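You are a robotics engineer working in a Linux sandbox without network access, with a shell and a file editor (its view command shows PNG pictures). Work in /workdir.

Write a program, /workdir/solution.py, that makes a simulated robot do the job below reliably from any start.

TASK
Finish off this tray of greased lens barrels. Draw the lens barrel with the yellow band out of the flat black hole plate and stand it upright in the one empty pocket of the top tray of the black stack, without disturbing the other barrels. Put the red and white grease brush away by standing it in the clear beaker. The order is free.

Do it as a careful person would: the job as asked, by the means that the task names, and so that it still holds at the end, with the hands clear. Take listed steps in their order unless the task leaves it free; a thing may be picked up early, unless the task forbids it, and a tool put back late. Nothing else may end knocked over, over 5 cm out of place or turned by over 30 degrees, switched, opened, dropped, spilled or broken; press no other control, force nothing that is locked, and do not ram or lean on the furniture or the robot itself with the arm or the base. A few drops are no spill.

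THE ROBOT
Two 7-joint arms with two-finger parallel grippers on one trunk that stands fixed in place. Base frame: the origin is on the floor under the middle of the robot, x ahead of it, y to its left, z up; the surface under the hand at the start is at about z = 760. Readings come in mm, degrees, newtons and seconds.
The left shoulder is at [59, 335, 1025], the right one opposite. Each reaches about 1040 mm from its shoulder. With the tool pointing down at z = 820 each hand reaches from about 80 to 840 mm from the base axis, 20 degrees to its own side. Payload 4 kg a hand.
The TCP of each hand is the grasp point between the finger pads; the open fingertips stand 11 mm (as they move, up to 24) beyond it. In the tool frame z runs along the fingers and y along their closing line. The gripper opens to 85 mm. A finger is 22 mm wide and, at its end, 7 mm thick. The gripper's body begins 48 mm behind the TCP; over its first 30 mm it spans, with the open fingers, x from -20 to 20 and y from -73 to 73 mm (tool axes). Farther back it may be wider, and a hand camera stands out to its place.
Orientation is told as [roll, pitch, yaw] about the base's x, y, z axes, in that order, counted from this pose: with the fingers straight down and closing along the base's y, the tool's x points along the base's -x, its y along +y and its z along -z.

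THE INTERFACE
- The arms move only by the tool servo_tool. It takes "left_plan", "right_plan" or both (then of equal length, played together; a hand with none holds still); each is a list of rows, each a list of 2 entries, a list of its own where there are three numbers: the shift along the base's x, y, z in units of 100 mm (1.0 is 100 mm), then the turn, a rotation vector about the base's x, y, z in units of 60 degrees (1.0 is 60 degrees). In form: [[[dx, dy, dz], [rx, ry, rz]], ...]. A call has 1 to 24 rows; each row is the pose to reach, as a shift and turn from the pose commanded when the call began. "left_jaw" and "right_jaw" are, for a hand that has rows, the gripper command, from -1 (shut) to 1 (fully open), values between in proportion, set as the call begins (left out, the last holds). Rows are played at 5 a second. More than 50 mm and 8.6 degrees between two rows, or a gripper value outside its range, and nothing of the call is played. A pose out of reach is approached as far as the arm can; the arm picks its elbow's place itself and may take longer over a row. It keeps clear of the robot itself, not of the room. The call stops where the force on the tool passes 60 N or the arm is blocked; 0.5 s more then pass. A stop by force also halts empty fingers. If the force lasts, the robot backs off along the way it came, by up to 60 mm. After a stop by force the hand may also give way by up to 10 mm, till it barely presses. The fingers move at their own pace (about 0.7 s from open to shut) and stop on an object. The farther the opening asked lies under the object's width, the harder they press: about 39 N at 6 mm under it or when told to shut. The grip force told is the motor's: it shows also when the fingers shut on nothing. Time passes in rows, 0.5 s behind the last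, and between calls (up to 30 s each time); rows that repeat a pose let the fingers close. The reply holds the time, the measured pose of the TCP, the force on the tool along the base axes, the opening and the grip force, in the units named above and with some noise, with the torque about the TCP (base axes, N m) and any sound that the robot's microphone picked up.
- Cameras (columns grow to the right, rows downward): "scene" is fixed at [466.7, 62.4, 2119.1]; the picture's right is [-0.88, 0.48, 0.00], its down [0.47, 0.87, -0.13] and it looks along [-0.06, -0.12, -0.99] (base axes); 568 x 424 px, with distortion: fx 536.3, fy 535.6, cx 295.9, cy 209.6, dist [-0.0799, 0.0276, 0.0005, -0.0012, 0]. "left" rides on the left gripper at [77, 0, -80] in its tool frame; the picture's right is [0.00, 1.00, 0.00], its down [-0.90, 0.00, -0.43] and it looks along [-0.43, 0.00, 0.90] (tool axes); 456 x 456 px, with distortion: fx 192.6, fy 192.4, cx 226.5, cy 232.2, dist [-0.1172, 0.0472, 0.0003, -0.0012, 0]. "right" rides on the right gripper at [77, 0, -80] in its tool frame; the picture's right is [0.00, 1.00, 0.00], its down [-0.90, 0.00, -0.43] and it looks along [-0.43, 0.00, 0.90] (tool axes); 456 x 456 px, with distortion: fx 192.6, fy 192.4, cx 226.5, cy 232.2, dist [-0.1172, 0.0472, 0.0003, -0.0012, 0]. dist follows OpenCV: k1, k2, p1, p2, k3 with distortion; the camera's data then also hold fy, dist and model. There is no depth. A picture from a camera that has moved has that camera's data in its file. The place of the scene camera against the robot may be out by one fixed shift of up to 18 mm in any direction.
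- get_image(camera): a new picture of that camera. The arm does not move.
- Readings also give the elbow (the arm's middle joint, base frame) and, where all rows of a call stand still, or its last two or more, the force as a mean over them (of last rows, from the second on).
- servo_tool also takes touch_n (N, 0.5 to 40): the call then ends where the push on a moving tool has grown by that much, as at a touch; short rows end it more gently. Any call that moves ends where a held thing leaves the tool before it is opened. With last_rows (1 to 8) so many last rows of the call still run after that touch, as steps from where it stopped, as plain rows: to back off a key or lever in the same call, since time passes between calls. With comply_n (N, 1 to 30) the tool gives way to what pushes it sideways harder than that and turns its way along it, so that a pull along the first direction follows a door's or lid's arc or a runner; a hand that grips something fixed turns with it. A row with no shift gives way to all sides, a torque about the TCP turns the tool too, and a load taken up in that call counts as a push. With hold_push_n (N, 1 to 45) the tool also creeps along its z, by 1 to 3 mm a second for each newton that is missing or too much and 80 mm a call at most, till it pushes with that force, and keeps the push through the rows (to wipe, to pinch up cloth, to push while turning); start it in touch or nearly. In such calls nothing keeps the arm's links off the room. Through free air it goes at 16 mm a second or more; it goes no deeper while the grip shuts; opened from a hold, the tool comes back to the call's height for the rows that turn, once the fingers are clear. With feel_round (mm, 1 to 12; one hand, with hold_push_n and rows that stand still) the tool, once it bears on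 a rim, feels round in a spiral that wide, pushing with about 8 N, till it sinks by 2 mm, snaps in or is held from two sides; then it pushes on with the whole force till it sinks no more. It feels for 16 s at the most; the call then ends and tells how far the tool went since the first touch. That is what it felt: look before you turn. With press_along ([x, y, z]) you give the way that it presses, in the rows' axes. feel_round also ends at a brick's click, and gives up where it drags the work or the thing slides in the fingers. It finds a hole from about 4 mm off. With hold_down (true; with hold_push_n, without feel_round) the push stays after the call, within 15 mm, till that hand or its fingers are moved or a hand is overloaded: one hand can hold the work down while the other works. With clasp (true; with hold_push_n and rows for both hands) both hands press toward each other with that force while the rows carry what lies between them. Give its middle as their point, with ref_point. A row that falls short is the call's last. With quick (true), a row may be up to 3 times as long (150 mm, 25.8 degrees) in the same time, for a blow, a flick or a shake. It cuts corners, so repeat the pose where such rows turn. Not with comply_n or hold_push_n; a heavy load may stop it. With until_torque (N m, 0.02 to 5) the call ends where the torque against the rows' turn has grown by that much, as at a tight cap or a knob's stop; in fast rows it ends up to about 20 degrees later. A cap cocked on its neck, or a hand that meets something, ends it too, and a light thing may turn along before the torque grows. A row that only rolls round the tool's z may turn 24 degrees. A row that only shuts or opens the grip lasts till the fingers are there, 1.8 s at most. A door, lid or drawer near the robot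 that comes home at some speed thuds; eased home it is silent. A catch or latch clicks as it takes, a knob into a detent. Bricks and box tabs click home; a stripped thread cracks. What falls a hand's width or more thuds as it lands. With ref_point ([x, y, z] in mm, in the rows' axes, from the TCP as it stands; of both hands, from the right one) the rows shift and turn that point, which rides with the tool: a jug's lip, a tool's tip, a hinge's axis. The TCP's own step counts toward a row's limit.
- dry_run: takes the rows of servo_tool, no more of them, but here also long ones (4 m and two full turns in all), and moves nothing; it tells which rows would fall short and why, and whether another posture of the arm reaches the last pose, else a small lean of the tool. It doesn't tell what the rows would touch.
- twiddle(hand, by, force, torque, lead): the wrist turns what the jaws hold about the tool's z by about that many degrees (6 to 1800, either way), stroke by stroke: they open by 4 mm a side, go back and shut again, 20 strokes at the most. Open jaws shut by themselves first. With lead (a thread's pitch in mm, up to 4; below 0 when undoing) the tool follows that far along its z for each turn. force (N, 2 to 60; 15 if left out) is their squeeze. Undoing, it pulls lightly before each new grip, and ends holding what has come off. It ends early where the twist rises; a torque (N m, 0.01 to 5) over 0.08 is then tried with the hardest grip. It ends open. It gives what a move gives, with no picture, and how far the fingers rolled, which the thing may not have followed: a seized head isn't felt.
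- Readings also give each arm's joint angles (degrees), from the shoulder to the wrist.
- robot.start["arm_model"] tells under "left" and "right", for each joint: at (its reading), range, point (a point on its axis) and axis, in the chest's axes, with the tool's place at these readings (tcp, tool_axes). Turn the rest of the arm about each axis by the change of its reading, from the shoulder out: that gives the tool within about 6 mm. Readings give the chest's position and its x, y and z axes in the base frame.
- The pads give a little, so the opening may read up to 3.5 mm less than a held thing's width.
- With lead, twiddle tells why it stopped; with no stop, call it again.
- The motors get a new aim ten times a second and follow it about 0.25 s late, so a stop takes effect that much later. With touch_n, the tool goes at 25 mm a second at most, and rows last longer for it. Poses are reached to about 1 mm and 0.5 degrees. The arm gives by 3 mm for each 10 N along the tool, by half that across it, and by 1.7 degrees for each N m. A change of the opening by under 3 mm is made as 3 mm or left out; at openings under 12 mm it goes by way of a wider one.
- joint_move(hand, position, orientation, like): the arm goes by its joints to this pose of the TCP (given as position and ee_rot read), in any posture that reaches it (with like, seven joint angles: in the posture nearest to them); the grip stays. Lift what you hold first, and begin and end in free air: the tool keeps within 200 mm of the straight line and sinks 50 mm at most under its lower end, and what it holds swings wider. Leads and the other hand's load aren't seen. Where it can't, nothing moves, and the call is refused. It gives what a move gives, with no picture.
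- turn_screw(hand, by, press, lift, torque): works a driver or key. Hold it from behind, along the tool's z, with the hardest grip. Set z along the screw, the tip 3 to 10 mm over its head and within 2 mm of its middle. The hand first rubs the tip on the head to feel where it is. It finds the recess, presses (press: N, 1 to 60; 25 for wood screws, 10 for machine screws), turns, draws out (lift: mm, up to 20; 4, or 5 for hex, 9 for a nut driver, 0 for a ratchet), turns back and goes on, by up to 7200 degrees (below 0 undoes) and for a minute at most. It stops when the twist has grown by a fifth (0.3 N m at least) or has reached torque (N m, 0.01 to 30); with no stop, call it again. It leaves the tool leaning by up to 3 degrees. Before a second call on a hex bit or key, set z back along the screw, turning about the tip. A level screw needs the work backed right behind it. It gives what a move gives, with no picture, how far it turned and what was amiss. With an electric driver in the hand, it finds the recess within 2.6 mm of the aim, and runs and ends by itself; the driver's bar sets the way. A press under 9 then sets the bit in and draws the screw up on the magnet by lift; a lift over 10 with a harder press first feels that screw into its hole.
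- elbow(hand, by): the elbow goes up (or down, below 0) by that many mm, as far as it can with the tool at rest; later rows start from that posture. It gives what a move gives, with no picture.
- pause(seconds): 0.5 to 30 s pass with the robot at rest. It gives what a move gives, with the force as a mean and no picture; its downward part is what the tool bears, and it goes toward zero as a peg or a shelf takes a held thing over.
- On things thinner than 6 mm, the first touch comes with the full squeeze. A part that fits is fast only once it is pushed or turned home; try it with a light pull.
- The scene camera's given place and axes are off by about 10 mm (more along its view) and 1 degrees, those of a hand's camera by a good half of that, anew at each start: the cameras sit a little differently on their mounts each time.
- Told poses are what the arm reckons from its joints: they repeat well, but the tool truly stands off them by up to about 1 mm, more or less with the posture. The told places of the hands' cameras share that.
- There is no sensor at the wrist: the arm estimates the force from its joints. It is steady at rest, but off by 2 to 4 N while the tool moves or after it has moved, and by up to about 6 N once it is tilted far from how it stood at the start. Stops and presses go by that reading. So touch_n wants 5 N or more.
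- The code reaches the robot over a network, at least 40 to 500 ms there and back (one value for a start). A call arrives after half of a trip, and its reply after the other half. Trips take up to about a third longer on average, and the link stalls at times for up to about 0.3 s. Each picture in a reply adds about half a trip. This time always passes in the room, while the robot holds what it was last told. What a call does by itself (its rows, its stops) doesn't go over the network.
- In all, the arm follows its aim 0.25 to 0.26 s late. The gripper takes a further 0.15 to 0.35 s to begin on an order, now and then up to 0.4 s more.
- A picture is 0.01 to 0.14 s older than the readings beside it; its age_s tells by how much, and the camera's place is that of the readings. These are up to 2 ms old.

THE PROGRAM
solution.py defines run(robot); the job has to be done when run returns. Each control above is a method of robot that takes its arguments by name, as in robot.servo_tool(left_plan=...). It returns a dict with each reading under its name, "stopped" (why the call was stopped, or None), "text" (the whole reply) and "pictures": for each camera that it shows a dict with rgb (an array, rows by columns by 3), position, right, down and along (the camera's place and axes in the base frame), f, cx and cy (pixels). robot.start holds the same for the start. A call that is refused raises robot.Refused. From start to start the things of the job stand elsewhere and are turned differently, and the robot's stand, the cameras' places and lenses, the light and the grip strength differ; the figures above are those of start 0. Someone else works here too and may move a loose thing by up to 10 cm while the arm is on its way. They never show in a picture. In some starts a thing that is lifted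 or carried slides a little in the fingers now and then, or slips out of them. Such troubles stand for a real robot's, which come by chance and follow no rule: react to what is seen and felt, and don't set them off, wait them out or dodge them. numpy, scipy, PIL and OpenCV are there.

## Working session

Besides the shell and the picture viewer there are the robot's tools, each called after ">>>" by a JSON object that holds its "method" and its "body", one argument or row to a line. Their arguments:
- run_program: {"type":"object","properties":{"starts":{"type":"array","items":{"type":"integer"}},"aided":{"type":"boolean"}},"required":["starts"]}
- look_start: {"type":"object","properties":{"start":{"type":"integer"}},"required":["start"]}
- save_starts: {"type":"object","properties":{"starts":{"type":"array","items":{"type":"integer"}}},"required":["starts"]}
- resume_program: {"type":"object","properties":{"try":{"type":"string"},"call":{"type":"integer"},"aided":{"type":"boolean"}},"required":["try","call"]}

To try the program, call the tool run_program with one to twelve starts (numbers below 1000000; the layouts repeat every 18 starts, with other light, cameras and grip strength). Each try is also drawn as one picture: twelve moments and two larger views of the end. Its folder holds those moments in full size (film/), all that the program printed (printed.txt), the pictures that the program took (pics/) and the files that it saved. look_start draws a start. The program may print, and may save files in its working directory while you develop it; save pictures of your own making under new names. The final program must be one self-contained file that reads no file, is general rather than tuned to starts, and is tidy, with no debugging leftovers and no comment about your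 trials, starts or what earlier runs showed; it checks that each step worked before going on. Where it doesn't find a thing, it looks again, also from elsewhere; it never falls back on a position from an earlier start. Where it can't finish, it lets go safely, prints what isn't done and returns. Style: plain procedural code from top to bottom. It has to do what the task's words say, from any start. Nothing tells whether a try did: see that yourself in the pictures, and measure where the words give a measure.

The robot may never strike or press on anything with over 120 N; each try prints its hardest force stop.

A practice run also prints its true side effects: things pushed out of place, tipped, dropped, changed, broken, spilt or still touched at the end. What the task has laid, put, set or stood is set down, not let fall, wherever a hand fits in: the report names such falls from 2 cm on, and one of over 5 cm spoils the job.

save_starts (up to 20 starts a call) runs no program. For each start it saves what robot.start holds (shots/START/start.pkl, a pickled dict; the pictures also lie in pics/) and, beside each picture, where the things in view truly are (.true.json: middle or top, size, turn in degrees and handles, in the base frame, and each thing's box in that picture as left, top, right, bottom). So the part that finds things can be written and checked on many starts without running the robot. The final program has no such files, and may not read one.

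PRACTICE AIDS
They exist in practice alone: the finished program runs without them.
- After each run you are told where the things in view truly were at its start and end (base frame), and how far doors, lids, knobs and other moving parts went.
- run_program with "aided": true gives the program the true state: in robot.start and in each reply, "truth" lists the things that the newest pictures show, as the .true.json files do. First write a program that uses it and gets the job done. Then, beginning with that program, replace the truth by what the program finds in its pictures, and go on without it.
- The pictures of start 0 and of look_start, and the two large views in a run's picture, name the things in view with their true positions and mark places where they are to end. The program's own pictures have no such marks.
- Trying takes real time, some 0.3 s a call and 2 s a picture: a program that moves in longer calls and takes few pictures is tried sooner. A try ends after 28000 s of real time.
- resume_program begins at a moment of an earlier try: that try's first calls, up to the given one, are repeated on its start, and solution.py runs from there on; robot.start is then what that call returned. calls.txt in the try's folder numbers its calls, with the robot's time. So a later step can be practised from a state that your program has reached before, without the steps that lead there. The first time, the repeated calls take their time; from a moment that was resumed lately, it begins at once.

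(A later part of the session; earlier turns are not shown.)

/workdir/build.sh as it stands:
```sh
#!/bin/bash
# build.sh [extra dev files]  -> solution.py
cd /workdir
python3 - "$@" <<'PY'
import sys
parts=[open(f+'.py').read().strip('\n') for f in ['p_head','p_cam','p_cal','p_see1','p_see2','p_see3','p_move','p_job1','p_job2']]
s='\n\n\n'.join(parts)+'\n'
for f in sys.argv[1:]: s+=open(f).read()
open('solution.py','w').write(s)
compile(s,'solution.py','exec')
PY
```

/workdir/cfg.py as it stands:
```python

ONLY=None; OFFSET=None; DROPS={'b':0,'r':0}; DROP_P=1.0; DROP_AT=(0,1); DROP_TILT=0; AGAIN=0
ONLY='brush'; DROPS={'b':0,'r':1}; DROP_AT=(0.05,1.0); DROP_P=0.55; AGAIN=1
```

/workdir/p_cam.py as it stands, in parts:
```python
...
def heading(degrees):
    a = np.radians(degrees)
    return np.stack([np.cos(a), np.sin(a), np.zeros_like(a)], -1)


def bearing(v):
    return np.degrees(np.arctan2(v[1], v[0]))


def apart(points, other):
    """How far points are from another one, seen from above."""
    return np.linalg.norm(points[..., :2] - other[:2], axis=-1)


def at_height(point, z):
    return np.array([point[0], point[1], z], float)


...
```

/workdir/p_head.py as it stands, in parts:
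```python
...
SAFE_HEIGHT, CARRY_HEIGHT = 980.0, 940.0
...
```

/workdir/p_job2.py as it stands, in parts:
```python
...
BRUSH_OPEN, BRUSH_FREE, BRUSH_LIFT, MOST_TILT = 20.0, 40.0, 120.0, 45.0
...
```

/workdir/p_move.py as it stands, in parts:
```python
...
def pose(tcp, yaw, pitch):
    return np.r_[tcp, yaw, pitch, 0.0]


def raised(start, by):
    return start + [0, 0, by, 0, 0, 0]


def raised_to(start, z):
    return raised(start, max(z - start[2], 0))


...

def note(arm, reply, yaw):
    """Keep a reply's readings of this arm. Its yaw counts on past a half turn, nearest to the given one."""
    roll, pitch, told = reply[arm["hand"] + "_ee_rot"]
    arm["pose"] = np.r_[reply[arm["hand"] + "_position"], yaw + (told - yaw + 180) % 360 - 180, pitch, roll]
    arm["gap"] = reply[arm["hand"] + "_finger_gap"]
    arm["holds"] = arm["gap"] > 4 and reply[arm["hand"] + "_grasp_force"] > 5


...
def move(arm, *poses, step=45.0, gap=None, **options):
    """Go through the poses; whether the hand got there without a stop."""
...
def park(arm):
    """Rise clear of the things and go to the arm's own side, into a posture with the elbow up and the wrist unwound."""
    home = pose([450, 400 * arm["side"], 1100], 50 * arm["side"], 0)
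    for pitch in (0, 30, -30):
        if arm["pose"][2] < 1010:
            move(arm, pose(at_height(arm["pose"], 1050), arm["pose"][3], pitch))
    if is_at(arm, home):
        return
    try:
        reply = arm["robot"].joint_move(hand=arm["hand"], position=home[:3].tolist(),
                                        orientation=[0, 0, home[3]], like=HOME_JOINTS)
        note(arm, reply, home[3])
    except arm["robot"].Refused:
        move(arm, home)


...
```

```bash
cd /workdir && cat p_head.py p_job1.py p_job2.py
```

```text
"""Seat the lens barrel with the yellow band in the top tray, and stand the grease brush in the beaker.

Lengths are in mm and angles in degrees, in the base frame. The left hand moves the barrel, the right one the brush.
"""
from itertools import combinations, islice, product

import cv2
import numpy as np
from scipy.optimize import least_squares
from scipy.spatial.transform import Rotation

UP = np.array([0.0, 0.0, 1.0])
SHOULDER = np.array([59.0, 335.0, 1025.0])
CAMERA_PLACE = np.array([77.0, 0.0, -80.0])  # in the tool frame
FINGER_ROW = 252  # a hand's camera sees its own fingers below this row

# Heights and sizes of the bench and the things. Where they stand is found in the pictures.
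TABLE, MAT, TRAY_TOP = 760.0, 772.0, 872.0
BARREL_HALF, BARREL_RADIUS, BAND_MIDDLE = 18.0, 12.0, 7.0
STACK_BORDER = 33.0
BEAKER_FLOOR, BEAKER_RIM, BEAKER_RADIUS = 764.0, 854.0, 34.5

SAFE_HEIGHT, CARRY_HEIGHT = 980.0, 940.0
ATTEMPTS = 10
# ---------------------------------------------------------------- Room for the hand

MAP_CELLS, MAP_CELL = 1200, 2.0
OPENING = 40.0

# The hand at that opening as boxes in the tool frame: x from, x to, half width, z from, z to.
HAND_BOXES = [(-11, 11, 29, -14, 24), (-20, 20, 45, -28, -14), (-20, 20, 58, -42, -28), (-20, 20, 70, -100, -42),
              (-42, 42, 42, -240, -100), (-58, -30, 25, -125, -85), (20, 98, 16, -120, -80)]
HAND_POINTS = np.array([point for x0, x1, half, z0, z1 in HAND_BOXES for point in product(
    *[np.linspace(a, b, int((b - a) / 12) + 2) for a, b in [(x0, x1), (-half, half), (z0, z1)]])])


def map_cells(points):
    return np.clip(np.round(points[..., :2] / MAP_CELL) + MAP_CELLS // 2, 0, MAP_CELLS - 1).astype(np.int32)


def height_map(tops, radius, tray=None):
    """How high things stand, seen from above: round ones with these tops, and the stack."""
    heights = np.zeros((MAP_CELLS, MAP_CELLS), np.float32)
    if tray:
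        middle, size, angle = cv2.minAreaRect(map_cells(np.vstack([tray["tops"], tray["pocket"]])))
        corners = cv2.boxPoints((middle, np.add(size, 2 * STACK_BORDER / MAP_CELL), angle))
        cv2.fillConvexPoly(heights, corners.round().astype(np.int32), TRAY_TOP - 3)
        tops = np.vstack([tops, tray["tops"]])
    for top in sorted(tops, key=lambda top: top[2]):
        cv2.circle(heights, map_cells(top).tolist(), int(radius / MAP_CELL), top[2] + 4, -1)
    return heights.T


def is_clear(heights, hand, opening=OPENING):
    wider = np.sign(HAND_POINTS) * [0, (opening - OPENING) / 2, 0] * np.clip(1.2 + HAND_POINTS[:, 2:] / 83, 0, 1)
    points = hand[:3] + (HAND_POINTS + wider) @ attitude(*hand[3:]).T
    return (points[:, 2] > heights[tuple(map_cells(points).T)]).all()


# ---------------------------------------------------------------- The barrel

BARREL_LIFT = 42.0
POCKET_SHIFTS = np.vstack([np.zeros(3), 2.1 * heading(np.arange(0, 360, 60)), 3.7 * heading(np.arange(30, 360, 60))])


def barrel_in_fingers(upright, past):
    """Where the barrel's middle belongs in the tool frame, given the hand's pitch at which it would stand upright.

    20 mm of its far end stay free, and the pads reach this far past its axis.
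    """
    sin, cos = np.sin(np.radians(upright)), np.cos(np.radians(upright))
    way, sin, cos = -np.sign(sin * cos), abs(sin), abs(cos)
    return (np.array([way * sin, 0, cos]) * (11 * sin + 24 * cos + 2)
            + np.array([-way * cos, 0, sin]) * (11 * cos + 24 * sin - past))


def side_grips(centre, seen_axis):
    """Grips across the barrel, each with where it can bring it and a cost that is low for the most useful.

    A barrel that has fallen over is turned upright in steps by way of the mat. Lean is how it is set down there
    (0 upright, 90 lying, 180 on its lens); None stands for the pocket. The fingers close along a standing
    barrel's tilt, which squares it.
    """
    standing = is_standing(seen_axis)
    axis = UP * np.sign(seen_axis[2]) if standing else seen_axis
    yaws = np.arange(15, 300, 15) if standing else (bearing(axis) + np.array([30, 210])) % 360 - 30
    for yaw, pitch, past in product(yaws, [0, *range(-45, 66, 10)], (10.5, 5.0)):
        x, _, z = axis @ attitude(yaw, pitch)
        upright = np.degrees(np.arctan2(x, -z))
        held = barrel_in_fingers(upright, past)
        tilt_left = max(abs(seen_axis @ heading(yaw)) - 0.25, 0) * standing
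        for rank, lean in [(0, None), (1, 0), (2, 90), (2, -90), (3, 180)]:
            last = (upright - (lean or 0) + 180) % 360 - 180
            if abs(last) < 36 or (lean is not None and -46 < last < 66):
                effort = abs(yaw - 45) / 10 + ((pitch - 10 * (rank > 0)) ** 2 + (last - 10 * (rank > 0)) ** 2) / 40
                yield {"cost": 1000 * rank + 400 * tilt_left - 6 * past + effort, "axis": axis, "held": held,
                       "take": hand_for(centre, held, yaw, pitch), "opening": OPENING, "lean": lean, "pitch": last}


def clearing_grips(centre, seen_axis):
    """Wide grips that take a barrel however it lies against a wall, good only for setting it down in the open."""
    depth, lean = (25, 0) if is_standing(seen_axis) else (19, 90)
    for yaw, pitch, aside in product(np.arange(-15, 300, 7.5), (-5, -15, -25), (0, 3.5, 6.5, 9.5)):
        held, askew = np.array([-aside, 0, depth]), abs(seen_axis @ heading(yaw + 90))
        yield {"cost": 4000 + 6 * aside - pitch + 60 * askew, "take": hand_for(centre, held, yaw, pitch),
               "axis": seen_axis, "held": held, "opening": OPENING + min(30 * askew, 16), "lean": lean, "pitch": pitch}


def way_across(start, goal, height):
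    """The way to carry the barrel: back along the fingers, across at this height and down to just over the goal."""
    back = backed(start, BARREL_LIFT - 4)
    return [back, *over_the_top(back, raised(goal, BARREL_LIFT), height)]


def setting_pose(grip):
    return hand_for(grip["place"], grip["held"], grip["yaw"], grip["pitch"])


def plan_setting(arm, grip, places, heights, way_in):
    """The grip with the first place and yaw that give room and reach, and a height to carry at; or None."""
    start = way_in[-1]
    yaws = sorted(range(30, 151, 15), key=lambda yaw: abs(yaw - (start[3] if grip["lean"] is None else 90)))
    pitches = [grip["pitch"]] + {None: [], 0: [0]}.get(grip["lean"], [-35, 55])
    free = (dict(grip, place=place, yaw=yaw) for place, yaw in product(places, yaws)
            if all(is_clear(heights, hand_for(place, grip["held"], yaw, pitch)) for pitch in pitches))
    for setting in islice(free, 8):
        goal = setting_pose(setting)
        height = min(max(start[2], goal[2]) + BARREL_LIFT, CARRY_HEIGHT)
        if not all(is_clear(heights, hand) for hand in route(start, way_across(start, goal, height), 15, 8)):
            height = CARRY_HEIGHT
        away = raised_to(backed(goal, BARREL_LIFT), SAFE_HEIGHT)
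        if can_reach(arm, *way_in, *way_across(start, goal, height), goal, away):
            return dict(setting, height=height)
    return None


def plan_barrel(arm, centre, axis, pocket, spots, heights, missed):
    """The best grip for which both the taking and the setting down work out; None if there is none.

    Grips that close along the same line as ones that missed come late.
    """
    grips = [*side_grips(centre, axis), *clearing_grips(centre, axis)]
    for grip in grips:
        grip["cost"] += 2500 * sum(abs(heading(grip["take"][3]) @ heading(yaw)) > 0.8 for yaw in missed)
    free = (grip for grip in sorted(grips, key=lambda grip: grip["cost"])
            if all(is_clear(heights, backed(grip["take"], by), grip["opening"]) for by in (0, BARREL_LIFT)))
    for grip in islice(free, 120):
        way_in = [*over_the_top(arm["pose"], backed(grip["take"], BARREL_LIFT)), grip["take"]]
        if can_reach(arm, *way_in):
            on_mat = spots + UP * (BARREL_HALF if grip["lean"] in (0, 180) else BARREL_RADIUS)
            setting = plan_setting(arm, grip, [pocket] if grip["lean"] is None else on_mat, heights, way_in)
            if setting:
                return setting
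    return None


def take_barrel(arm, centre, grip):
    """Look at the barrel from close by and close the fingers on it; whether it is held."""
    if not travel(arm, backed(grip["take"], BARREL_LIFT), gap=grip["opening"]):
        return False
    cam = look(arm)
    seen = fit_barrel([cam], centre, grip["axis"], np.array([2, 2, 0]), 0)[0]
    if not shows_barrel([cam], seen, grip["axis"]) or np.linalg.norm(seen - centre) > 6:
        return False
    take = hand_for(seen, grip["held"], *grip["take"][3:5])
    move(arm, backed(take, 30), take, step=4, touch_n=8)
    if np.abs(arm["pose"] - take).max() > 5:
        return False
    set_gap(arm, 0)
    return arm["holds"] and 18 < arm["gap"] < grip["opening"] - 11


def bring_barrel(arm, grip):
    """Carry the barrel to just over its place; whether it is there and still held."""
    return move(arm, *way_across(arm["pose"], setting_pose(grip), grip["height"])) and arm["holds"]


def lower_barrel(arm, grip):
    """Set the barrel down by touch, trying again close by if it lands on the pocket's rim; whether it is down."""
    for shift in POCKET_SHIFTS[:None if grip["lean"] is None else 1]:
        goal = setting_pose(dict(grip, place=grip["place"] + shift))
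        move(arm, raised(goal, 21), raised(goal, -2.5), step=4, touch_n=6)
        if not arm["holds"]:
            return False
        if arm["pose"][2] - goal[2] < 7:
            set_gap(arm, arm["gap"] + 10)
            move(arm, backed(arm["pose"], BARREL_LIFT))
            return True
        move(arm, raised(arm["pose"], 12))
    return False


def carry_barrel(arm, grip, spots, heights):
    """Take the held barrel to its place, or if it won't go into the pocket, to the mat; whether it got to its place."""
    if grip["lean"] is not None:
        return bring_barrel(arm, grip) and lower_barrel(arm, grip)
    over_pocket = bring_barrel(arm, grip) and measure_ring([look(arm)], POCKET, grip["place"])[1] > 0.4
    if over_pocket and lower_barrel(arm, grip):
        return True
    aside = arm["holds"] and plan_setting(arm, dict(grip, lean=0), spots + UP * BARREL_HALF, heights, [arm["pose"]])
    if aside and bring_barrel(arm, aside):
        lower_barrel(arm, aside)
    return False


def seat_barrel(arm):
    """Get the banded barrel into the empty pocket; gives what went wrong, or None."""
    near, tray, missed = WORK_SPOTS["left"], None, []
    cams = calibrate(arm, near)
    others, mat = find_rings(cams, MAT_LENS, 0.55), bare_mat(cams, near)[0]
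    tray_spot = at_height(np.percentile(mat, [2, 98], axis=0).mean(0) if len(mat) else near, TRAY_TOP)
    for attempts_left in range(ATTEMPTS, -1, -1):
        barrel, cams = search(arm, find_barrel, near, cams)
        if barrel is None:
            return "it was not found"
        centre, axis = barrel
        from_pocket = apart(centre, tray["pocket"]) if tray else np.inf
        if from_pocket < 20 and axis[2] > 0.85 and centre[2] < TRAY_TOP + 4:
            return None
        if not attempts_left:
            return "every attempt failed"
        if from_pocket > 40:
            tray = search(arm, find_tray, tray_spot)[0]
        if tray is None:
            return "the empty pocket was not found"
        tray_spot = tray["tops"].mean(0)
        others = np.vstack([others, find_rings(cams, MAT_LENS, 0.55)])
        others = others[apart(others, centre) > 18]
        spots, missed = bare_spots(cams, centre, arm["shoulder"]), missed if apart(centre, near) < 12 else []
        for margin in (4, 0):
            heights = height_map(others, BARREL_RADIUS + margin, tray)
            grip = plan_barrel(arm, centre, axis, tray["pocket"], spots, heights, missed)
            if grip:
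                break
        else:
            return "the hand has no room to take it"
        if take_barrel(arm, centre, grip):
            near = grip["place"] if carry_barrel(arm, grip, spots, heights) else at_height(arm["pose"], MAT)
            cams, missed = None, []
        else:
            near, cams, missed = centre, None, missed + [grip["take"][3]]
        let_go(arm)
        park(arm)
# ---------------------------------------------------------------- The brush

BRUSH_OPEN, BRUSH_FREE, BRUSH_LIFT, MOST_TILT = 20.0, 40.0, 120.0, 45.0

# Ways to hold the brush. Along: how far from the handle's tip. Tilt: how far the fingers point to the camera's side,
# which gives more reach. Facing: the camera is toward the bristles (1) or toward the handle's tip (-1).
# The direct ones bring it into the beaker; the others only fetch it from where it has fallen.
BRUSH_STYLES = [{"along": along, "tilt": tilt, "facing": 1, "direct": True}
                for along, tilt in [(122, 0), (145, 0), (122, 15), (175, 0)]]
BRUSH_STYLES += [{"along": along, "tilt": tilt, "facing": facing, "direct": False}
                 for tilt, along, facing in product((0, 22, 45, 68), (105, 70, 145, 35, 175, 16), (1, -1))]


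def stands_in(beaker, brush):
    foot = brush_foot(brush) + BRUSH_LENGTH * brush[1] * (brush[1][2] < 0)
    return abs(brush[1][2]) > 0.7 and foot[2] < BEAKER_FLOOR + 15 and apart(foot, beaker) < BEAKER_RADIUS + 3


def in_tool_frame(hand, brush):
    axes = attitude(*hand[3:])
    return (brush[0] - hand[:3]) @ axes, brush[1] @ axes


def brush_hand(brush, style, depth):
    """The hand's pose across the brush, with the brush this far ahead of the grasp point."""
    ahead = style["facing"] * brush[1]
    yaw, pitch = (bearing(ahead) + 140) % 360 - 320, np.degrees(np.arcsin(ahead[2])) + style["tilt"]
    return hand_for(brush_foot(brush) + style["along"] * brush[1], np.array([0, 0, depth]), yaw, pitch)


def way_into(arm, beaker, held):
    """The hand's poses with the brush's foot over the beaker, halfway down in it, and on the near side of its floor.

    The brush goes in nearly upright and ends leaning away from the arm, about as it will stand.
    """
    outward, tilt = bearing(beaker - arm["shoulder"]), np.degrees(np.arctan2(held[1][2], held[1][0]))
    stages = [(BEAKER_RIM + 22, 8, 80), (BEAKER_RIM - 45, 12, 80), (BEAKER_FLOOR, 22, 64)]
    feet = [(at_height(beaker, z) - nearer * heading(outward), slope) for z, nearer, slope in stages]
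    return [hand_for(foot, brush_foot(held), outward - 170, min(slope + tilt, 80)) for foot, slope in feet]


def way_toward(arm, start, hover):
    """The way to carry the brush: up, in to where the wrist turns freely, and on to where the beaker comes in sight."""
    lifted = raised(start, BRUSH_LIFT)
    inner = raised_to(lifted, hover[2])
    inner[:3] -= heading(bearing(start[:3] - arm["shoulder"])) * max(apart(start, arm["shoulder"]) - 540, 0)
    return [lifted, inner, pose(hover[:3] + 170 * heading(hover[3] - 10), hover[3] + 20, 32)]


def way_back(start, first, style):
    """The way to carry the brush to just over where it first lay, which is free and in easy reach."""
    goal = brush_hand((first[0], style["facing"] * first[1]), dict(style, tilt=min(style["tilt"], MOST_TILT)), 20)
    return [raised(start, BRUSH_LIFT), raised(goal, 200), raised(goal, 25)]


def free_styles(arm, brush, first, beaker, heights):
    """The ways to hold the brush for which the hand has room, and reach all the way."""
    for style in BRUSH_STYLES:
        way_in = [brush_hand(brush, style, depth) for depth in (150, 105, 60, 18)]
        take = way_in[-1]
        hover, _, seat = way_into(arm, beaker, in_tool_frame(take, brush))
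        way_on = [*way_toward(arm, take, hover), hover, seat] if style["direct"] else way_back(take, first, style)
        room = min(style["tilt"], take[4]) <= MOST_TILT and all(is_clear(heights, hand, BRUSH_OPEN) for hand in way_in)
        if room and can_reach(arm, *over_the_top(arm["pose"], way_in[0]), take, *way_on):
            yield style


def take_brush(arm, brush, style):
    """Look at the brush from close by and close the fingers on it; where it is in the tool frame, or None."""
    for depth in (150, 60):
        hand = brush_hand(brush, style, depth)
        if not (travel(arm, hand, gap=BRUSH_OPEN) if depth > 100 else move(arm, hand)):
            return None
        cam = look(arm)
        if in_sight(cam, project(cam, brush[0])):
            seen = fit_brush([cam], *brush, np.array([2, 2, 0]), np.array([0.02, 0.02, 0]))[:2]
            if not shows_brush(cam, *seen) or apart(seen[0], brush[0]) > 8:
                return None
            brush = seen
    deepest = brush_hand(brush, style, 14)
    move(arm, brush_hand(brush, style, 52), deepest, step=3, touch_n=6)
    if np.linalg.norm((arm["pose"] - deepest)[:3]) > 12 + style["tilt"] / 6:
        return None
    move(arm, raised(arm["pose"], 0.6))
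    set_gap(arm, 0)
    return in_tool_frame(arm["pose"], brush) if arm["holds"] and arm["gap"] < 13 else None


def carry_brush(arm, beaker, held):
    """Carry the brush toward the beaker; whether it is still held and the beaker is still in its place."""
    if not move(arm, *way_toward(arm, arm["pose"], way_into(arm, beaker, held)[0])) or not arm["holds"]:
        return False
    return measure_ring([look(arm)], RIM, beaker)[1] > 0.33


def lower_brush(arm, beaker, held):
    """Bring the brush over the beaker, set its foot on the floor by touch and let go; whether that worked."""
    hover, inside, seat = way_into(arm, beaker, held)
    if move(arm, hover, raised(hover, -20), inside, raised(seat, 12)):
        move(arm, raised(seat, -6), step=3, touch_n=5)
    if not arm["holds"] or np.linalg.norm((arm["pose"] - seat)[:3]) > 10:
        return False
    set_gap(arm, BRUSH_FREE)
    move(arm, backed(arm["pose"], 80))
    return True


def stand_brush(arm):
    """Get the brush into the beaker; gives what went wrong, or None."""
    near, first, last_seen, misses = WORK_SPOTS["right"], None, np.zeros(3), 0
    rims = find_rings([camera(arm["robot"].get_image(camera="scene")["pictures"]["scene"])], RIM, 0.4, 700)
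    beaker = rims[0] if len(rims) else near
    cams = calibrate(arm, near)
    for attempts_left in range(ATTEMPTS, -1, -1):
        brush, cams = search(arm, find_brush, near, cams)
        if brush is None:
            return "it was not found"
        heights = height_map(find_rings(cams, MAT_LENS, 0.55), BARREL_RADIUS + 4)
        beaker = search(arm, find_beaker, beaker, cams if abs(brush[1][2]) > 0.7 else None)[0]
        if beaker is None:
            return "the beaker was not found"
        if stands_in(beaker, brush):
            return None
        if not attempts_left:
            return "every attempt failed"
        first, misses = first or brush, misses + 1 if apart(brush[0], last_seen) < 20 else 0
        heights = np.maximum(heights, height_map([beaker], BEAKER_RADIUS + 6))
        park(arm)
        styles = list(islice(free_styles(arm, brush, first, beaker, heights), misses // 2 + 1))
        if not styles:
            return "it lies where the hand can't take it"
        style, last_seen, cams = styles[-1], brush[0], None
        held = take_brush(arm, brush, style)
        if held is None:
            near = brush[0]
        elif style["direct"] and carry_brush(arm, beaker, held) and lower_brush(arm, beaker, held):
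            near = beaker + 30 * UP
        else:
            if arm["holds"]:
                move(arm, *way_back(arm["pose"], first, style))
            near = at_height(arm["pose"], TABLE)
        let_go(arm)
        park(arm)


# ---------------------------------------------------------------- The job

def run(robot):
    left, right = new_arm(robot, "left"), new_arm(robot, "right")
    park(right)
    park(left)
    for task, arm, undone in [(seat_barrel, left, "the barrel with the yellow band is not in the tray"),
                              (stand_brush, right, "the brush is not in the beaker")]:
        try:
            trouble = task(arm)
        except robot.Refused as refusal:
            trouble = f"the robot refused a call ({refusal})"
            let_go(arm)
        if trouble:
            print(f"Not done: {undone}; {trouble}.")
        park(arm)
```

```bash
cd /workdir && cat devwrap.py; cat mk.sh; ls runs/040_start7009; grep -n "short" runs/040_start7009/printed.txt | cut -c1-300; wc runs/040_start7009/*.txt
```

```text
# ================= dev only =================
import pickle as _pk, time as _time, traceback as _tb, json as _json
np.set_printoptions(precision=1, suppress=True, linewidth=220)
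_L, _T, _ST, _TXT = [], {}, {}, []
_MAIN = ['sample lens barrel', 'front right pocket', 'grease brush', 'beaker']
_CTX = []
def _log(*a): _TXT.append('%6.1f ' % _ST.get('time_s', 0) + ' '.join(str(x) for x in a))
def _at(n):
    t = _T.get(n); return np.full(3, np.nan) if t is None else np.array(t.get('centre', t.get('top')), float)
def _take(r):
    for x in r.get('truth') or []:
        old = _T.get(x['name']); c = x.get('centre', x.get('top'))
        if x['name'] in _MAIN and (not old or np.linalg.norm(np.subtract(c, old.get('centre', old.get('top')))) > 1.5 or old.get('tilt') != x.get('tilt')):
            _log('      T', x['name'], c, x.get('yaw'), x.get('tilt'))
        _T[x['name']] = x
class _Proxy:
    def __init__(s, robot):
        s.r, s.start, s.Refused = robot, robot.start, robot.Refused
        _ST.update({k: v for k, v in robot.start.items() if k not in ('pictures', 'truth', 'arm_model')}); _take(robot.start)
    def servo_tool(s, **k):
        h = 'left' if 'left_plan' in k else 'right'
        r = _inject(s, h, k) or s.r.servo_tool(**k)
        _ST.update({a: v for a, v in r.items() if a not in ('pictures', 'truth', 'arm_model')})
        ex = [l[:110] for l in r['text'].split('\n') if 'reach' in l or 'heard' in l or 'short' in l]
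        _log('  ', h[0], len(k[h + '_plan']), np.array(r[h + '_position']), np.array(r[h + '_ee_rot']), 'gap', r[h + '_finger_gap'], r[h + '_grasp_force'], 'F', np.array(r[h + '_wrist_force']), np.array(r[h + '_joint angles']).round().astype(int), (r['stopped'] or '')[:90], ex or '')
        if r['stopped'] and 'as much as was asked' not in r['stopped']: print('%.0f' % r['time_s'], _CTX[-1:], r['stopped'][:80])
        if 'out of reach' in r['text'] and _CTX[-1:] != ['seat_barrel']: print('%.0f' % r['time_s'], _CTX[-1:], h, 'short')
        if 'feel_round' in k: _log('   FEEL', [l for l in r['text'].split('\n') if 'felt' in l or 'touch' in l or 'sank' in l]); print('%.0f feel' % r['time_s'], r[h + '_position'])
        if _CTX[-1:] == ['lower_barrel'] and 'touch_n' in k: _ST['pokes'] = _ST.get('pokes', 0) + 1
        _take(r); return r
    def get_image(s, camera):
        r = s.r.get_image(camera=camera); _take(r)
        tag = _CTX[-1] if _CTX else ''
        _L.append(dict(tag=tag, cam=camera, pic=r['pictures'][camera], truth=r.get('truth'), state=dict(_ST)))
        _log('   pic', len(_L) - 1, camera, tag); return r
    def joint_move(s, **k):
        h = k['hand']
        try: r = s.r.joint_move(**k)
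        except s.Refused as e: print('joint_move refused', str(e)[:150]); raise
        _ST.update({a: v for a, v in r.items() if a not in ('pictures', 'truth', 'arm_model')})
        _log('  J', h[0], np.array(r[h + '_position']), np.array(r[h + '_ee_rot']), np.array(r[h + '_joint angles']).round().astype(int), r['stopped'] or '')
        _take(r); return r
    def dry_run(s, **k):
        r = s.r.dry_run(**k)
        if 'every row' not in r['text']: _log('   dry', r['text'][:160].replace('\n', ' '))
        return r
def _short(v):
    if isinstance(v, dict): return {k: _short(x) for k, x in v.items() if k != 'robot'} if 'pic' not in v else 'cam'
    if isinstance(v, (list, tuple)): return [_short(x) for x in v][:8]
    if isinstance(v, np.ndarray): return v.round(2).tolist() if v.size < 8 else 'array%s' % (v.shape,)
    return round(float(v), 2) if isinstance(v, (float, np.floating)) else v
def _trace(name, ctx):
    f = globals()[name]
    def g(*a, **k):
        if ctx: _CTX.append(name); _log('>', name)
        t = _time.process_time()
        try: v = f(*a, **k)
        finally:
            if ctx: _CTX.pop()
        if name == 'calibrate': _log('  mount', a[0]['mount'].round(2).tolist()); _ST['mount_' + a[0]['hand']] = a[0]['mount']
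        else: _log(' =', name, a[1][:2] if name in ('measure_ring', 'find_rings') else '', _short(v), 'cpu %.2f' % (_time.process_time() - t))
        return v
    globals()[name] = g
for _n in ['calibrate', 'take_barrel', 'carry_barrel', 'lower_barrel', 'take_brush', 'carry_brush', 'lower_brush', 'let_go', 'seat_barrel', 'stand_brush']: _trace(_n, True)
for _n in ['find_barrel', 'find_brush', 'find_tray', 'find_beaker', 'plan_barrel', 'measure_ring', 'find_rings']: _trace(_n, False)
def _trace_in(name):
    f = globals()[name]
    def g(*a, **k):
        import sys
        v = f(*a, **k)
        if sys._getframe(1).f_code.co_name.startswith(('take_', 'carry_')): _log(' =', name, _short(v))
        return v
    globals()[name] = g
for _n in ['fit_barrel', 'fit_brush', 'shows_barrel', 'shows_brush']: _trace_in(_n)
def _inject(s, h, k): return None
_run = run
def run(robot):
    try: _run(_Proxy(robot))
    except Exception: print(_tb.format_exc()[-900:])
    open('log.txt', 'w').write('\n'.join(_TXT) + '\n'); _pk.dump(_L, open('log.pkl', 'wb'))
    n = lambda s: sum(('> ' + s) in l for l in _TXT)
    print('t %.0f pics %d takes %d/%d pokes %d' % (_ST['time_s'], len(_L), n('take_barrel'), n('take_brush'), _ST.get('pokes', 0)))
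#!/bin/bash
# mk.sh "python config"  -> dev solution with emulated mishaps
cd /workdir
echo "
ONLY=None; OFFSET=None; DROPS={'b':0,'r':0}; DROP_P=1.0; DROP_AT=(0,1); DROP_TILT=0; AGAIN=0
$1" > cfg.py
./build.sh devwrap.py cfg.py inj.py
calls.txt
film
film.png
log.pkl
log.txt
pics
printed.txt
solution.py
1:36 ['stand_brush'] right short
5:70 ['stand_brush'] right short
6:72 ['stand_brush'] right short
7:73 ['stand_brush'] right short
8:91 [] right short
9:92 [] right short
10:93 [] right short
  54  216 1098 runs/040_start7009/calls.txt
  87 1404 7211 runs/040_start7009/log.txt
  11   74  396 runs/040_start7009/printed.txt
 152 1694 8705 total
```

```bash
cd /workdir && sed -n 25,87p runs/040_start7009/log.txt | cut -c1-260
```

```text
  21.4    r 5 [ 606.3 -116.5  980.5] [  -0.4  -14.9 -137.4] gap 85.2 0.0 F [ 0.1  0.6 -0.1] [ 29  56  21  31 -11 108  26]  
  21.4    pic 8 right calibrate
  21.4   mount [2.01, -0.15, -8.73, -0.49, -0.31, 0.41]
  21.4  = find_brush  [[491.37, -146.46, 765.0], [0.43, 0.9, 0.0]] cpu 4.94
  21.4  = find_rings (807.0, 'glass') array(12, 3) cpu 0.50
  30.3    r 9 [ 802.1 -244.9 1005.5] [   0.4   37.8 -115.1] gap 85.2 0.1 F [-0.2  0.2  0.1] [ -7  57   0  35 -37  78  77]  
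  30.3    pic 9 right stand_brush
  32.6    r 8 [ 764.9 -145.7 1011. ] [  -0.2   26.4 -165.3] gap 85.2 0.1 F [ 0.1  0.2 -1.3] [ 27  43  28  58 -25  57  14]  
  32.6    pic 10 right stand_brush
  34.8    r 8 [ 747.6  -42.4 1004.6] [  0.1  37.8 145. ] gap 85.2 0.1 F [-0.7  0.4 -0.7] [ 51  61  56  37 -15  74 -59]  
  34.8    pic 11 right stand_brush
  34.8  = find_rings (854.0, 'light') [[873.35, -121.46, 854.0]] cpu 0.27
  34.8  = measure_ring (854.0, 'light') [[873.58, -122.13, 854.0], 0.7] cpu 0.04
  34.8  = find_beaker  [873.58, -122.13, 854.0] cpu 0.31
  36.5    r 6 [ 747.4  -43.2 1019.6] [ -0.4  25.2 144.8] gap 85.2 0.0 F [ 0.1  1.  -0.7] [ 33  67  52   2 -28 100 -60]  ['right hand out of reach, approached as far as the arm can: row 2 (row 2: joint 4 at its end (1 is at the shoul']
  47.3   J r [ 450.  -400.1 1100.2] [  0.2   0.  -50.3] [-14  11  -4  84   0  85 140] 
  47.3 > take_brush
  50.3    r 12 [ 491.2 -146.4  914.4] [  -0.1    0.1 -114.9] gap 20.4 0.1 F [ 0.4 -0.8  0.5] [21 29 -3 94  2 58 41]  
  50.3    pic 12 right take_brush
  50.3  = fit_brush [[491.28, -146.94, 765.0], [0.43, 0.9, 0.0], 0.78]
  50.3  = shows_brush True
  51.6    r 3 [ 490.5 -147.7  825. ] [  -0.2    0.1 -115.4] gap 20.4 0.1 F [ 0.3  0.7 -0.7] [ 21  37  -3 100   2  44  40]  
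  51.6    pic 13 right take_brush
  51.6  = fit_brush [[491.36, -147.16, 765.0], [0.43, 0.9, 0.0], 0.78]
  51.6  = shows_brush True
  55.6    r 17 [ 492.6 -146.9  784.8] [  -0.1    0.2 -115.9] gap 20.4 0.1 F [-0.1  0.5  1.1] [ 21  41  -3 101   2  38  39] stopped in row 17 (right hand): the force on the tool changed by as much as was asked; the 
  56.5    r 2 [ 492.6 -146.9  784.8] [  -0.1    0.2 -115.9] gap 20.4 0.1 F [-0.1  0.4  0.7] [ 21  41  -3 101   2  38  39]  
  58.3    r 1 [ 492.7 -146.9  785. ] [  -0.1    0.2 -115.9] gap 8.5 23.7 F [0.2 0.5 0.6] [ 21  41  -3 101   2  38  39]  
  58.3       T grease brush [486.0, -162.0, 764.0] 64.0 0
  58.3  = take_brush  [[-0.89, -1.05, 20.0], [1.0, -0.01, 0.0]] cpu 0.15
  58.3 > carry_brush
  61.3    r 12 [ 703.1 -166.4 1001.4] [   0.2   32.  -135.2] gap 8.5 23.5 F [0.1 1.2 0.8] [  1  34  -7  77 -22  46  51]  
  61.3       T grease brush [701.0, -169.0, 975.0] 45.0 32
  61.3    pic 14 right carry_brush
  61.3  = measure_ring (854.0, 'light') [[873.19, -123.03, 854.0], 0.69] cpu 0.01
  61.3  = carry_brush  True cpu 0.03
  61.3 > lower_brush
  61.3       T grease brush [897.0, -106.0, 853.0] 33.0 59
  61.3    DROP 9 13
  66.5    r 14 [ 877.7 -117.   907. ] [  -0.5   69.5 -155.8] gap 0.0 26.6 F [-1.5 -0.1 -1.1] [-19  76 -62  80 -20 -26  78] emulated: the held thing left the tool 
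  66.5  = lower_brush  False cpu 0.01
  66.5 > let_go
  66.5  = let_go  None cpu 0.00
  70.2    r 10 [ 876.5 -117.1  990.3] [  -0.2   29.1 -155.8] gap 0.0 26.1 F [ 0.3  0.3 -0.4] [ 13  70  36   2 -41  80  12]  ['right hand out of reach, approached as far as the arm can: row 6 (row 6: joint 4 at its end (1 is at the shoul']
  72.1    r 3 [ 874.2 -117.4 1009.7] [   0.1   29.8 -155.8] gap 0.0 25.9 F [ 0.1  0.  -0.8] [ 13  68  41   2 -46  81  12]  ['right hand out of reach, approached as far as the arm can: row 1 (row 1: joint 4 at its end (1 is at the shoul']
  73.2    r 9 [ 873.2 -117.8 1009.3] [  -0.1   29.6 -155.8] gap 0.0 26.5 F [ 0.2  0.  -0.2] [ 13  68  41   2 -46  81  12]  ['right hand out of reach, approached as far as the arm can: row 1 (row 1: joint 4 at its end (1 is at the shoul']
  80.3   J r [ 450.1 -399.8 1100.4] [  0.1   0.  -50.3] [-13  11  -3  84   0  85 140] 
  83.2    r 11 [ 819.4 -240.2  979.8] [  -0.1   37.9 -114.9] gap 0.0 26.6 F [ 0.5  0.5 -0.1] [ -8  62  -4  28 -33  79  75]  
  83.2    pic 15 right stand_brush
  85.6    r 8 [ 783.9 -142.3  980.3] [   0.2   26.3 -164.9] gap 0.0 26.4 F [ 0.   0.3 -0.4] [ 24  46  22  56 -21  54  12]  
  85.6    pic 16 right stand_brush
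  87.9    r 8 [765.4 -38.5 979. ] [  0.2  37.8 145.1] gap 0.0 26.7 F [ 0.1  0.6 -1.6] [ 48  64  53  32 -14  75 -60]  
  87.9    pic 17 right stand_brush
  87.9  = find_brush  [[904.36, -102.3, 865.37], [0.48, 0.3, 0.83]] cpu 1.08
  87.9  = find_rings (807.0, 'glass') [] cpu 0.17
  87.9  = find_rings (854.0, 'light') [[874.01, -122.52, 854.0]] cpu 0.22
  87.9  = measure_ring (854.0, 'light') [[873.28, -122.05, 854.0], 0.68] cpu 0.04
  87.9  = find_beaker  [873.28, -122.05, 854.0] cpu 0.26
  87.9  = stand_brush  None cpu 9.03
  90.8    r 6 [765.4 -39.8 997.5] [ -0.3  28.7 144.5] gap 0.0 26.7 F [-0.8  0.1 -0.6] [ 34  69  50   2 -23  96 -61]  ['right hand out of reach, approached as far as the arm can: row 2 (row 2: joint 4 at its end (1 is at the shoul']
  92.1    r 3 [ 763.4  -40.2 1005.9] [ -0.3  28.7 145. ] gap 0.0 26.1 F [-0.5 -0.3 -0.6] [ 34  68  50   3 -22  96 -60]  ['right hand out of reach, approached as far as the arm can: row 1 (row 1: joint 4 at its end (1 is at the shoul']
  93.2    r 9 [ 763.1  -40.6 1006.2] [ -0.6  28.3 144.9] gap 0.0 26.4 F [-1.   0.1 -1.1] [ 34  68  49   2 -23  97 -61]  ['right hand out of reach, approached as far as the arm can: row 1 (row 1: joint 4 at its end (1 is at the shoul']
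 104.0   J r [ 449.9 -400.  1099.6] [  0.1  -0.1 -50.1] [-11  11  -1  84   0  85 140] 
```

```bash
cd /workdir && python3 - <<'PY'
s=open('p_move.py').read()
s=s.replace('''def note(arm, reply, yaw):''','''def drawn_in(arm, start):
    """This pose brought toward the shoulder, to where the wrist turns freely."""
    inward = heading(bearing(arm["shoulder"] - start[:3])) * max(apart(start, arm["shoulder"]) - 540, 0)
    return start + np.r_[inward, 0, 0, 0]


def note(arm, reply, yaw):''')
s=s.replace('''            move(arm, pose(at_height(arm["pose"], 1050), arm["pose"][3], pitch))
''','''            above = pose(at_height(arm["pose"], 1050), arm["pose"][3], pitch)
            move(arm, drawn_in(arm, above) if arm["pose"][2] > SAFE_HEIGHT - 5 else above)
''')
open('p_move.py','w').write(s)
s=open('p_job2.py').read()
old='''    lifted = raised(start, BRUSH_LIFT)
    inner = raised_to(lifted, hover[2])
    inner[:3] -= heading(bearing(start[:3] - arm["shoulder"])) * max(apart(start, arm["shoulder"]) - 540, 0)
    return [lifted, inner, pose(hover[:3] + 170 * heading(hover[3] - 10), hover[3] + 20, 32)]
'''
new='''    lifted = raised(start, BRUSH_LIFT)
    in_view = pose(hover[:3] + 170 * heading(hover[3] - 10), hover[3] + 20, 32)
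    return [lifted, drawn_in(arm, raised_to(lifted, hover[2])), in_view]
'''
assert old in s
open('p_job2.py','w').write(s.replace(old,new))
PY
cat p_cam.py p_cal.py
```

```text
# ---------------------------------------------------------------- Geometry and cameras

def unit(v):
    v = np.asarray(v, float)
    return v / np.maximum(np.linalg.norm(v, axis=-1, keepdims=True), 1e-9)


def heading(degrees):
    a = np.radians(degrees)
    return np.stack([np.cos(a), np.sin(a), np.zeros_like(a)], -1)


def bearing(v):
    return np.degrees(np.arctan2(v[1], v[0]))


def apart(points, other):
    """How far points are from another one, seen from above."""
    return np.linalg.norm(points[..., :2] - other[:2], axis=-1)


def at_height(point, z):
    return np.array([point[0], point[1], z], float)


def camera(pic, mount=None):
    """A picture with its colour maps and its pose; that of a hand's camera is corrected by its mount (shift, turn)."""
    rows, columns = pic["rgb"].shape[:2]
    rows, mount = (rows, np.zeros(6)) if mount is None else (FINGER_ROW, mount)
    axes = Rotation.from_matrix(np.column_stack([pic["right"], pic["down"], pic["along"]])).as_matrix()
    r, g, b = cv2.split(np.asarray(pic["rgb"], np.float32))
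    top = np.maximum(np.maximum(r, g), b)
    yellow = np.clip((g - b - 9 - 4 * np.maximum(g - r, 0)) / (top + 15) / 0.24, 0, 1)
    not_green = np.clip((0.22 - (g - r) / (top + 15)) / 0.08, 0, 1)
    return {
        "pic": pic,
        "sight": (columns - 2, rows),
        "place": np.array(pic["position"], float) + axes @ mount[:3],
        "axes": axes @ Rotation.from_rotvec(mount[3:], degrees=True).as_matrix(),
        "lens": np.array([[pic["f"], 0, pic["cx"]], [0, pic["fy"], pic["cy"]], [0, 0, 1.0]]),
        "dist": np.array(pic["dist"], float),
        "light": np.log(0.3 * r + 0.45 * g + 0.25 * b + 12),
        "bright": np.sqrt(0.6 * r + 0.3 * g + 0.1 * b),
        "yellow": yellow,
        "red": np.clip((r - np.maximum(g, b) - 2 * np.maximum(g - b - 5, 0)) / (top + 15), 0, 1),
        "white": np.clip(np.minimum(np.minimum(r, g), b) / 200, 0, 1),
        "glass": np.clip((0.29 - (r - b) / (top + 15)) / 0.11, 0, 1) * np.clip((top - 44) / 18, 0, 1) * not_green,
        "dark": np.clip(0.92 - top / 100, 0, 1) * (1 - yellow) * not_green,
    }


def project(cam, points):
    """Pixels of points in the base frame; points out of sight get (-99, -99)."""
    q = ((points - cam["place"]) @ cam["axes"]).astype(np.float32)
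    depth = np.maximum(q[..., 2], 1e-3)
    x, y = q[..., 0] / depth, q[..., 1] / depth
    seen = (q[..., 2] > 1) & (x * x + y * y < 3.2)
    r2 = np.minimum(x * x + y * y, 3.2)
    k1, k2, p1, p2, k3 = cam["dist"].tolist()
    (fx, _, cx), (_, fy, cy), _ = cam["lens"].tolist()
    radial = 1 + r2 * (k1 + r2 * (k2 + r2 * k3))
    u = (x * radial + 2 * p1 * x * y + p2 * (r2 + 2 * x * x)) * fx + cx
    v = (y * radial + p1 * (r2 + 2 * y * y) + 2 * p2 * x * y) * fy + cy
    return np.where(seen[..., None], np.stack([u, v], -1), np.float32(-99))


def in_sight(cam, pixels):
    """Whether pixels lie in the picture and, for a hand's camera, clear of the fingers."""
    return ((pixels > 1) & (pixels < cam["sight"])).all(-1)


def rays(cam, pixels):
    flat = cv2.undistortPointsIter(np.asarray(pixels, float).reshape(-1, 1, 2), cam["lens"], cam["dist"],
                                   None, None, (cv2.TERM_CRITERIA_COUNT, 30, 0)).reshape(-1, 2)
    return unit(np.column_stack([flat, np.ones(len(flat))]) @ cam["axes"].T)


def sample(cam, colour, points):
    """A colour map at points of the base frame, which come as (n, m, 3)."""
    return cv2.remap(cam[colour], project(cam, points), None, cv2.INTER_LINEAR)


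def plan_view(cam, colour, centre, half, step):
    """A colour map as seen from straight above on the level of centre; rows run along x."""
    ticks = np.arange(-half, half + step / 2, step)
    points = centre + np.stack(np.meshgrid(ticks, ticks, [0.0], indexing="ij"), -1)[:, :, 0]
    pixels = project(cam, points)
    flat = cv2.remap(cam[colour], pixels, None, cv2.INTER_LINEAR, borderMode=cv2.BORDER_REPLICATE)
    return flat, in_sight(cam, pixels), points


def best_fit(score, start, spread, rounds=10, count=80):
    """The values near start that get the highest score, by a shrinking random search."""
    rng = np.random.default_rng(0)
    mean, spread = np.array(start, float), np.array(spread, float)
    for _ in range(rounds):
        noise = rng.normal(size=(count // 2, len(mean)))
        tries = mean + np.vstack([noise, -noise]) * spread
        best = tries[np.argsort(-score(tries))[:count // 6]]
        mean, spread = best.mean(0), 0.4 * spread + 0.6 * best.std(0)
    return mean, score(mean[None])[0]
# ---------------------------------------------------------------- Calibrating a hand's camera

def match_patch(model, flat, seen, row, col, reach=22):
    """Where a patch lies in a plan view near this pixel, to a fraction of a pixel; None if that isn't clear."""
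    edge = len(model) // 2 + reach
    if min(row, col) < edge or max(row, col) + edge >= len(flat) or not seen[row, col]:
        return None
    fit = cv2.matchTemplate(flat[row - edge:row + edge + 1, col - edge:col + edge + 1], model, cv2.TM_CCOEFF_NORMED)
    a, b = np.unravel_index(fit.argmax(), fit.shape)
    row, col = row + a - reach, col + b - reach
    if fit[a, b] < 0.88 or min(a, b) == 0 or max(a, b) == 2 * reach or not seen[row, col]:
        return None
    near = fit[a - 1:a + 2, b - 1:b + 2].astype(float)
    cross = (near[2, 2] + near[0, 0] - near[2, 0] - near[0, 2]) / 4
    bend = np.array([[near[2, 1] + near[0, 1] - 2 * near[1, 1], cross],
                     [cross, near[1, 2] + near[1, 0] - 2 * near[1, 1]]])
    if np.linalg.eigvalsh(bend)[1] > -0.004:
        return None
    return [row, col] - np.linalg.solve(bend, [(near[2, 1] - near[0, 1]) / 2, (near[1, 2] - near[1, 0]) / 2])


def track_features(cams, centre):
    """Corners on the bench, matched between plan views: for each corner and camera its ray there, or zeros."""
    half, patch = 260, 12
    flats = []
    for cam in cams:
        flat, seen, points = plan_view(cam, "bright", centre, half, 1.0)
        seen &= unit(cam["place"] - points)[..., 2] > 0.6
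        seen = cv2.erode(seen.astype(np.uint8), np.ones((2 * patch + 3,) * 2), borderValue=0)
        flats.append((cv2.GaussianBlur(flat, (0, 0), 1.0), seen))
    sights = np.zeros((0, len(cams), 3))
    unused = np.ones_like(flats[0][1])
    for i, (flat, seen) in enumerate(flats[:-1]):
        corners = cv2.goodFeaturesToTrack(flat, 120, 0.004, 9, mask=seen & unused, blockSize=7)
        for col, row in ([] if corners is None else corners.reshape(-1, 2).astype(int)):
            model = flat[row - patch:row + patch + 1, col - patch:col + patch + 1]
            track = {j: (row, col) if j == i else match_patch(model, *other, row, col) for j, other in enumerate(flats)}
            track = {j: pixel for j, pixel in track.items() if pixel is not None}
            if len(track) >= 3:
                sights = np.vstack([sights, np.zeros((1, len(cams), 3))])
                for j, (r, c) in track.items():
                    cv2.circle(unused, (int(c), int(r)), 6, 0, -1)
                    sights[-1, j] = unit(centre + [r - half, c - half, 0] - cams[j]["place"]) @ cams[j]["axes"]
    return sights


def fit_mount(cams, sights):
    """The mount's error that makes the rays of each feature meet."""
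    places = np.array([cam["place"] for cam in cams])
    axes = np.array([cam["axes"] for cam in cams])
    used = np.linalg.norm(sights, axis=2) > 0

    def misses(params, weight):
        turn = Rotation.from_rotvec(params[3:6], degrees=True).as_matrix()
        origin = places + axes @ params[:3] + params[6:].reshape(-1, 3)
        d = np.einsum("jab,kjb->kja", axes @ turn, sights)
        across = (np.eye(3) - d[..., :, None] * d[..., None, :]) * weight[..., None, None]
        pull = np.einsum("kjab,jb->ka", across, origin)[..., None]
        point = np.linalg.solve(across.sum(1) + 1e-9 * np.eye(3), pull)[..., 0]
        off = point[:, None] - origin
        depth = (off * d).sum(2, keepdims=True)
        return (off - d * depth) * 280 / np.maximum(depth, 50), point

    spread = np.r_[5.0, 5.0, 7.0, [0.5] * 3, [0.2] * (3 * len(cams))]
    params = np.zeros(len(spread))
    weight = used * 1.0
    for soft in (3.0, 2.0, 1.0, 0.6, 0.4, 0.4):
        miss, point = misses(params, weight)
        level = (point[:, 2] > 750) & (point[:, 2] < 790)
        weight = used * np.where(level, 1.0, 0.01)[:, None] / (1 + (np.linalg.norm(miss, axis=2) / soft) ** 2) ** 2
        root = np.sqrt(weight)[..., None]
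        params = least_squares(lambda p: np.r_[(misses(p, weight)[0] * root)[used].ravel() / 0.25, p / spread],
                               params, method="lm", max_nfev=3 * (len(params) + 1)).x
    return params[:6]
```

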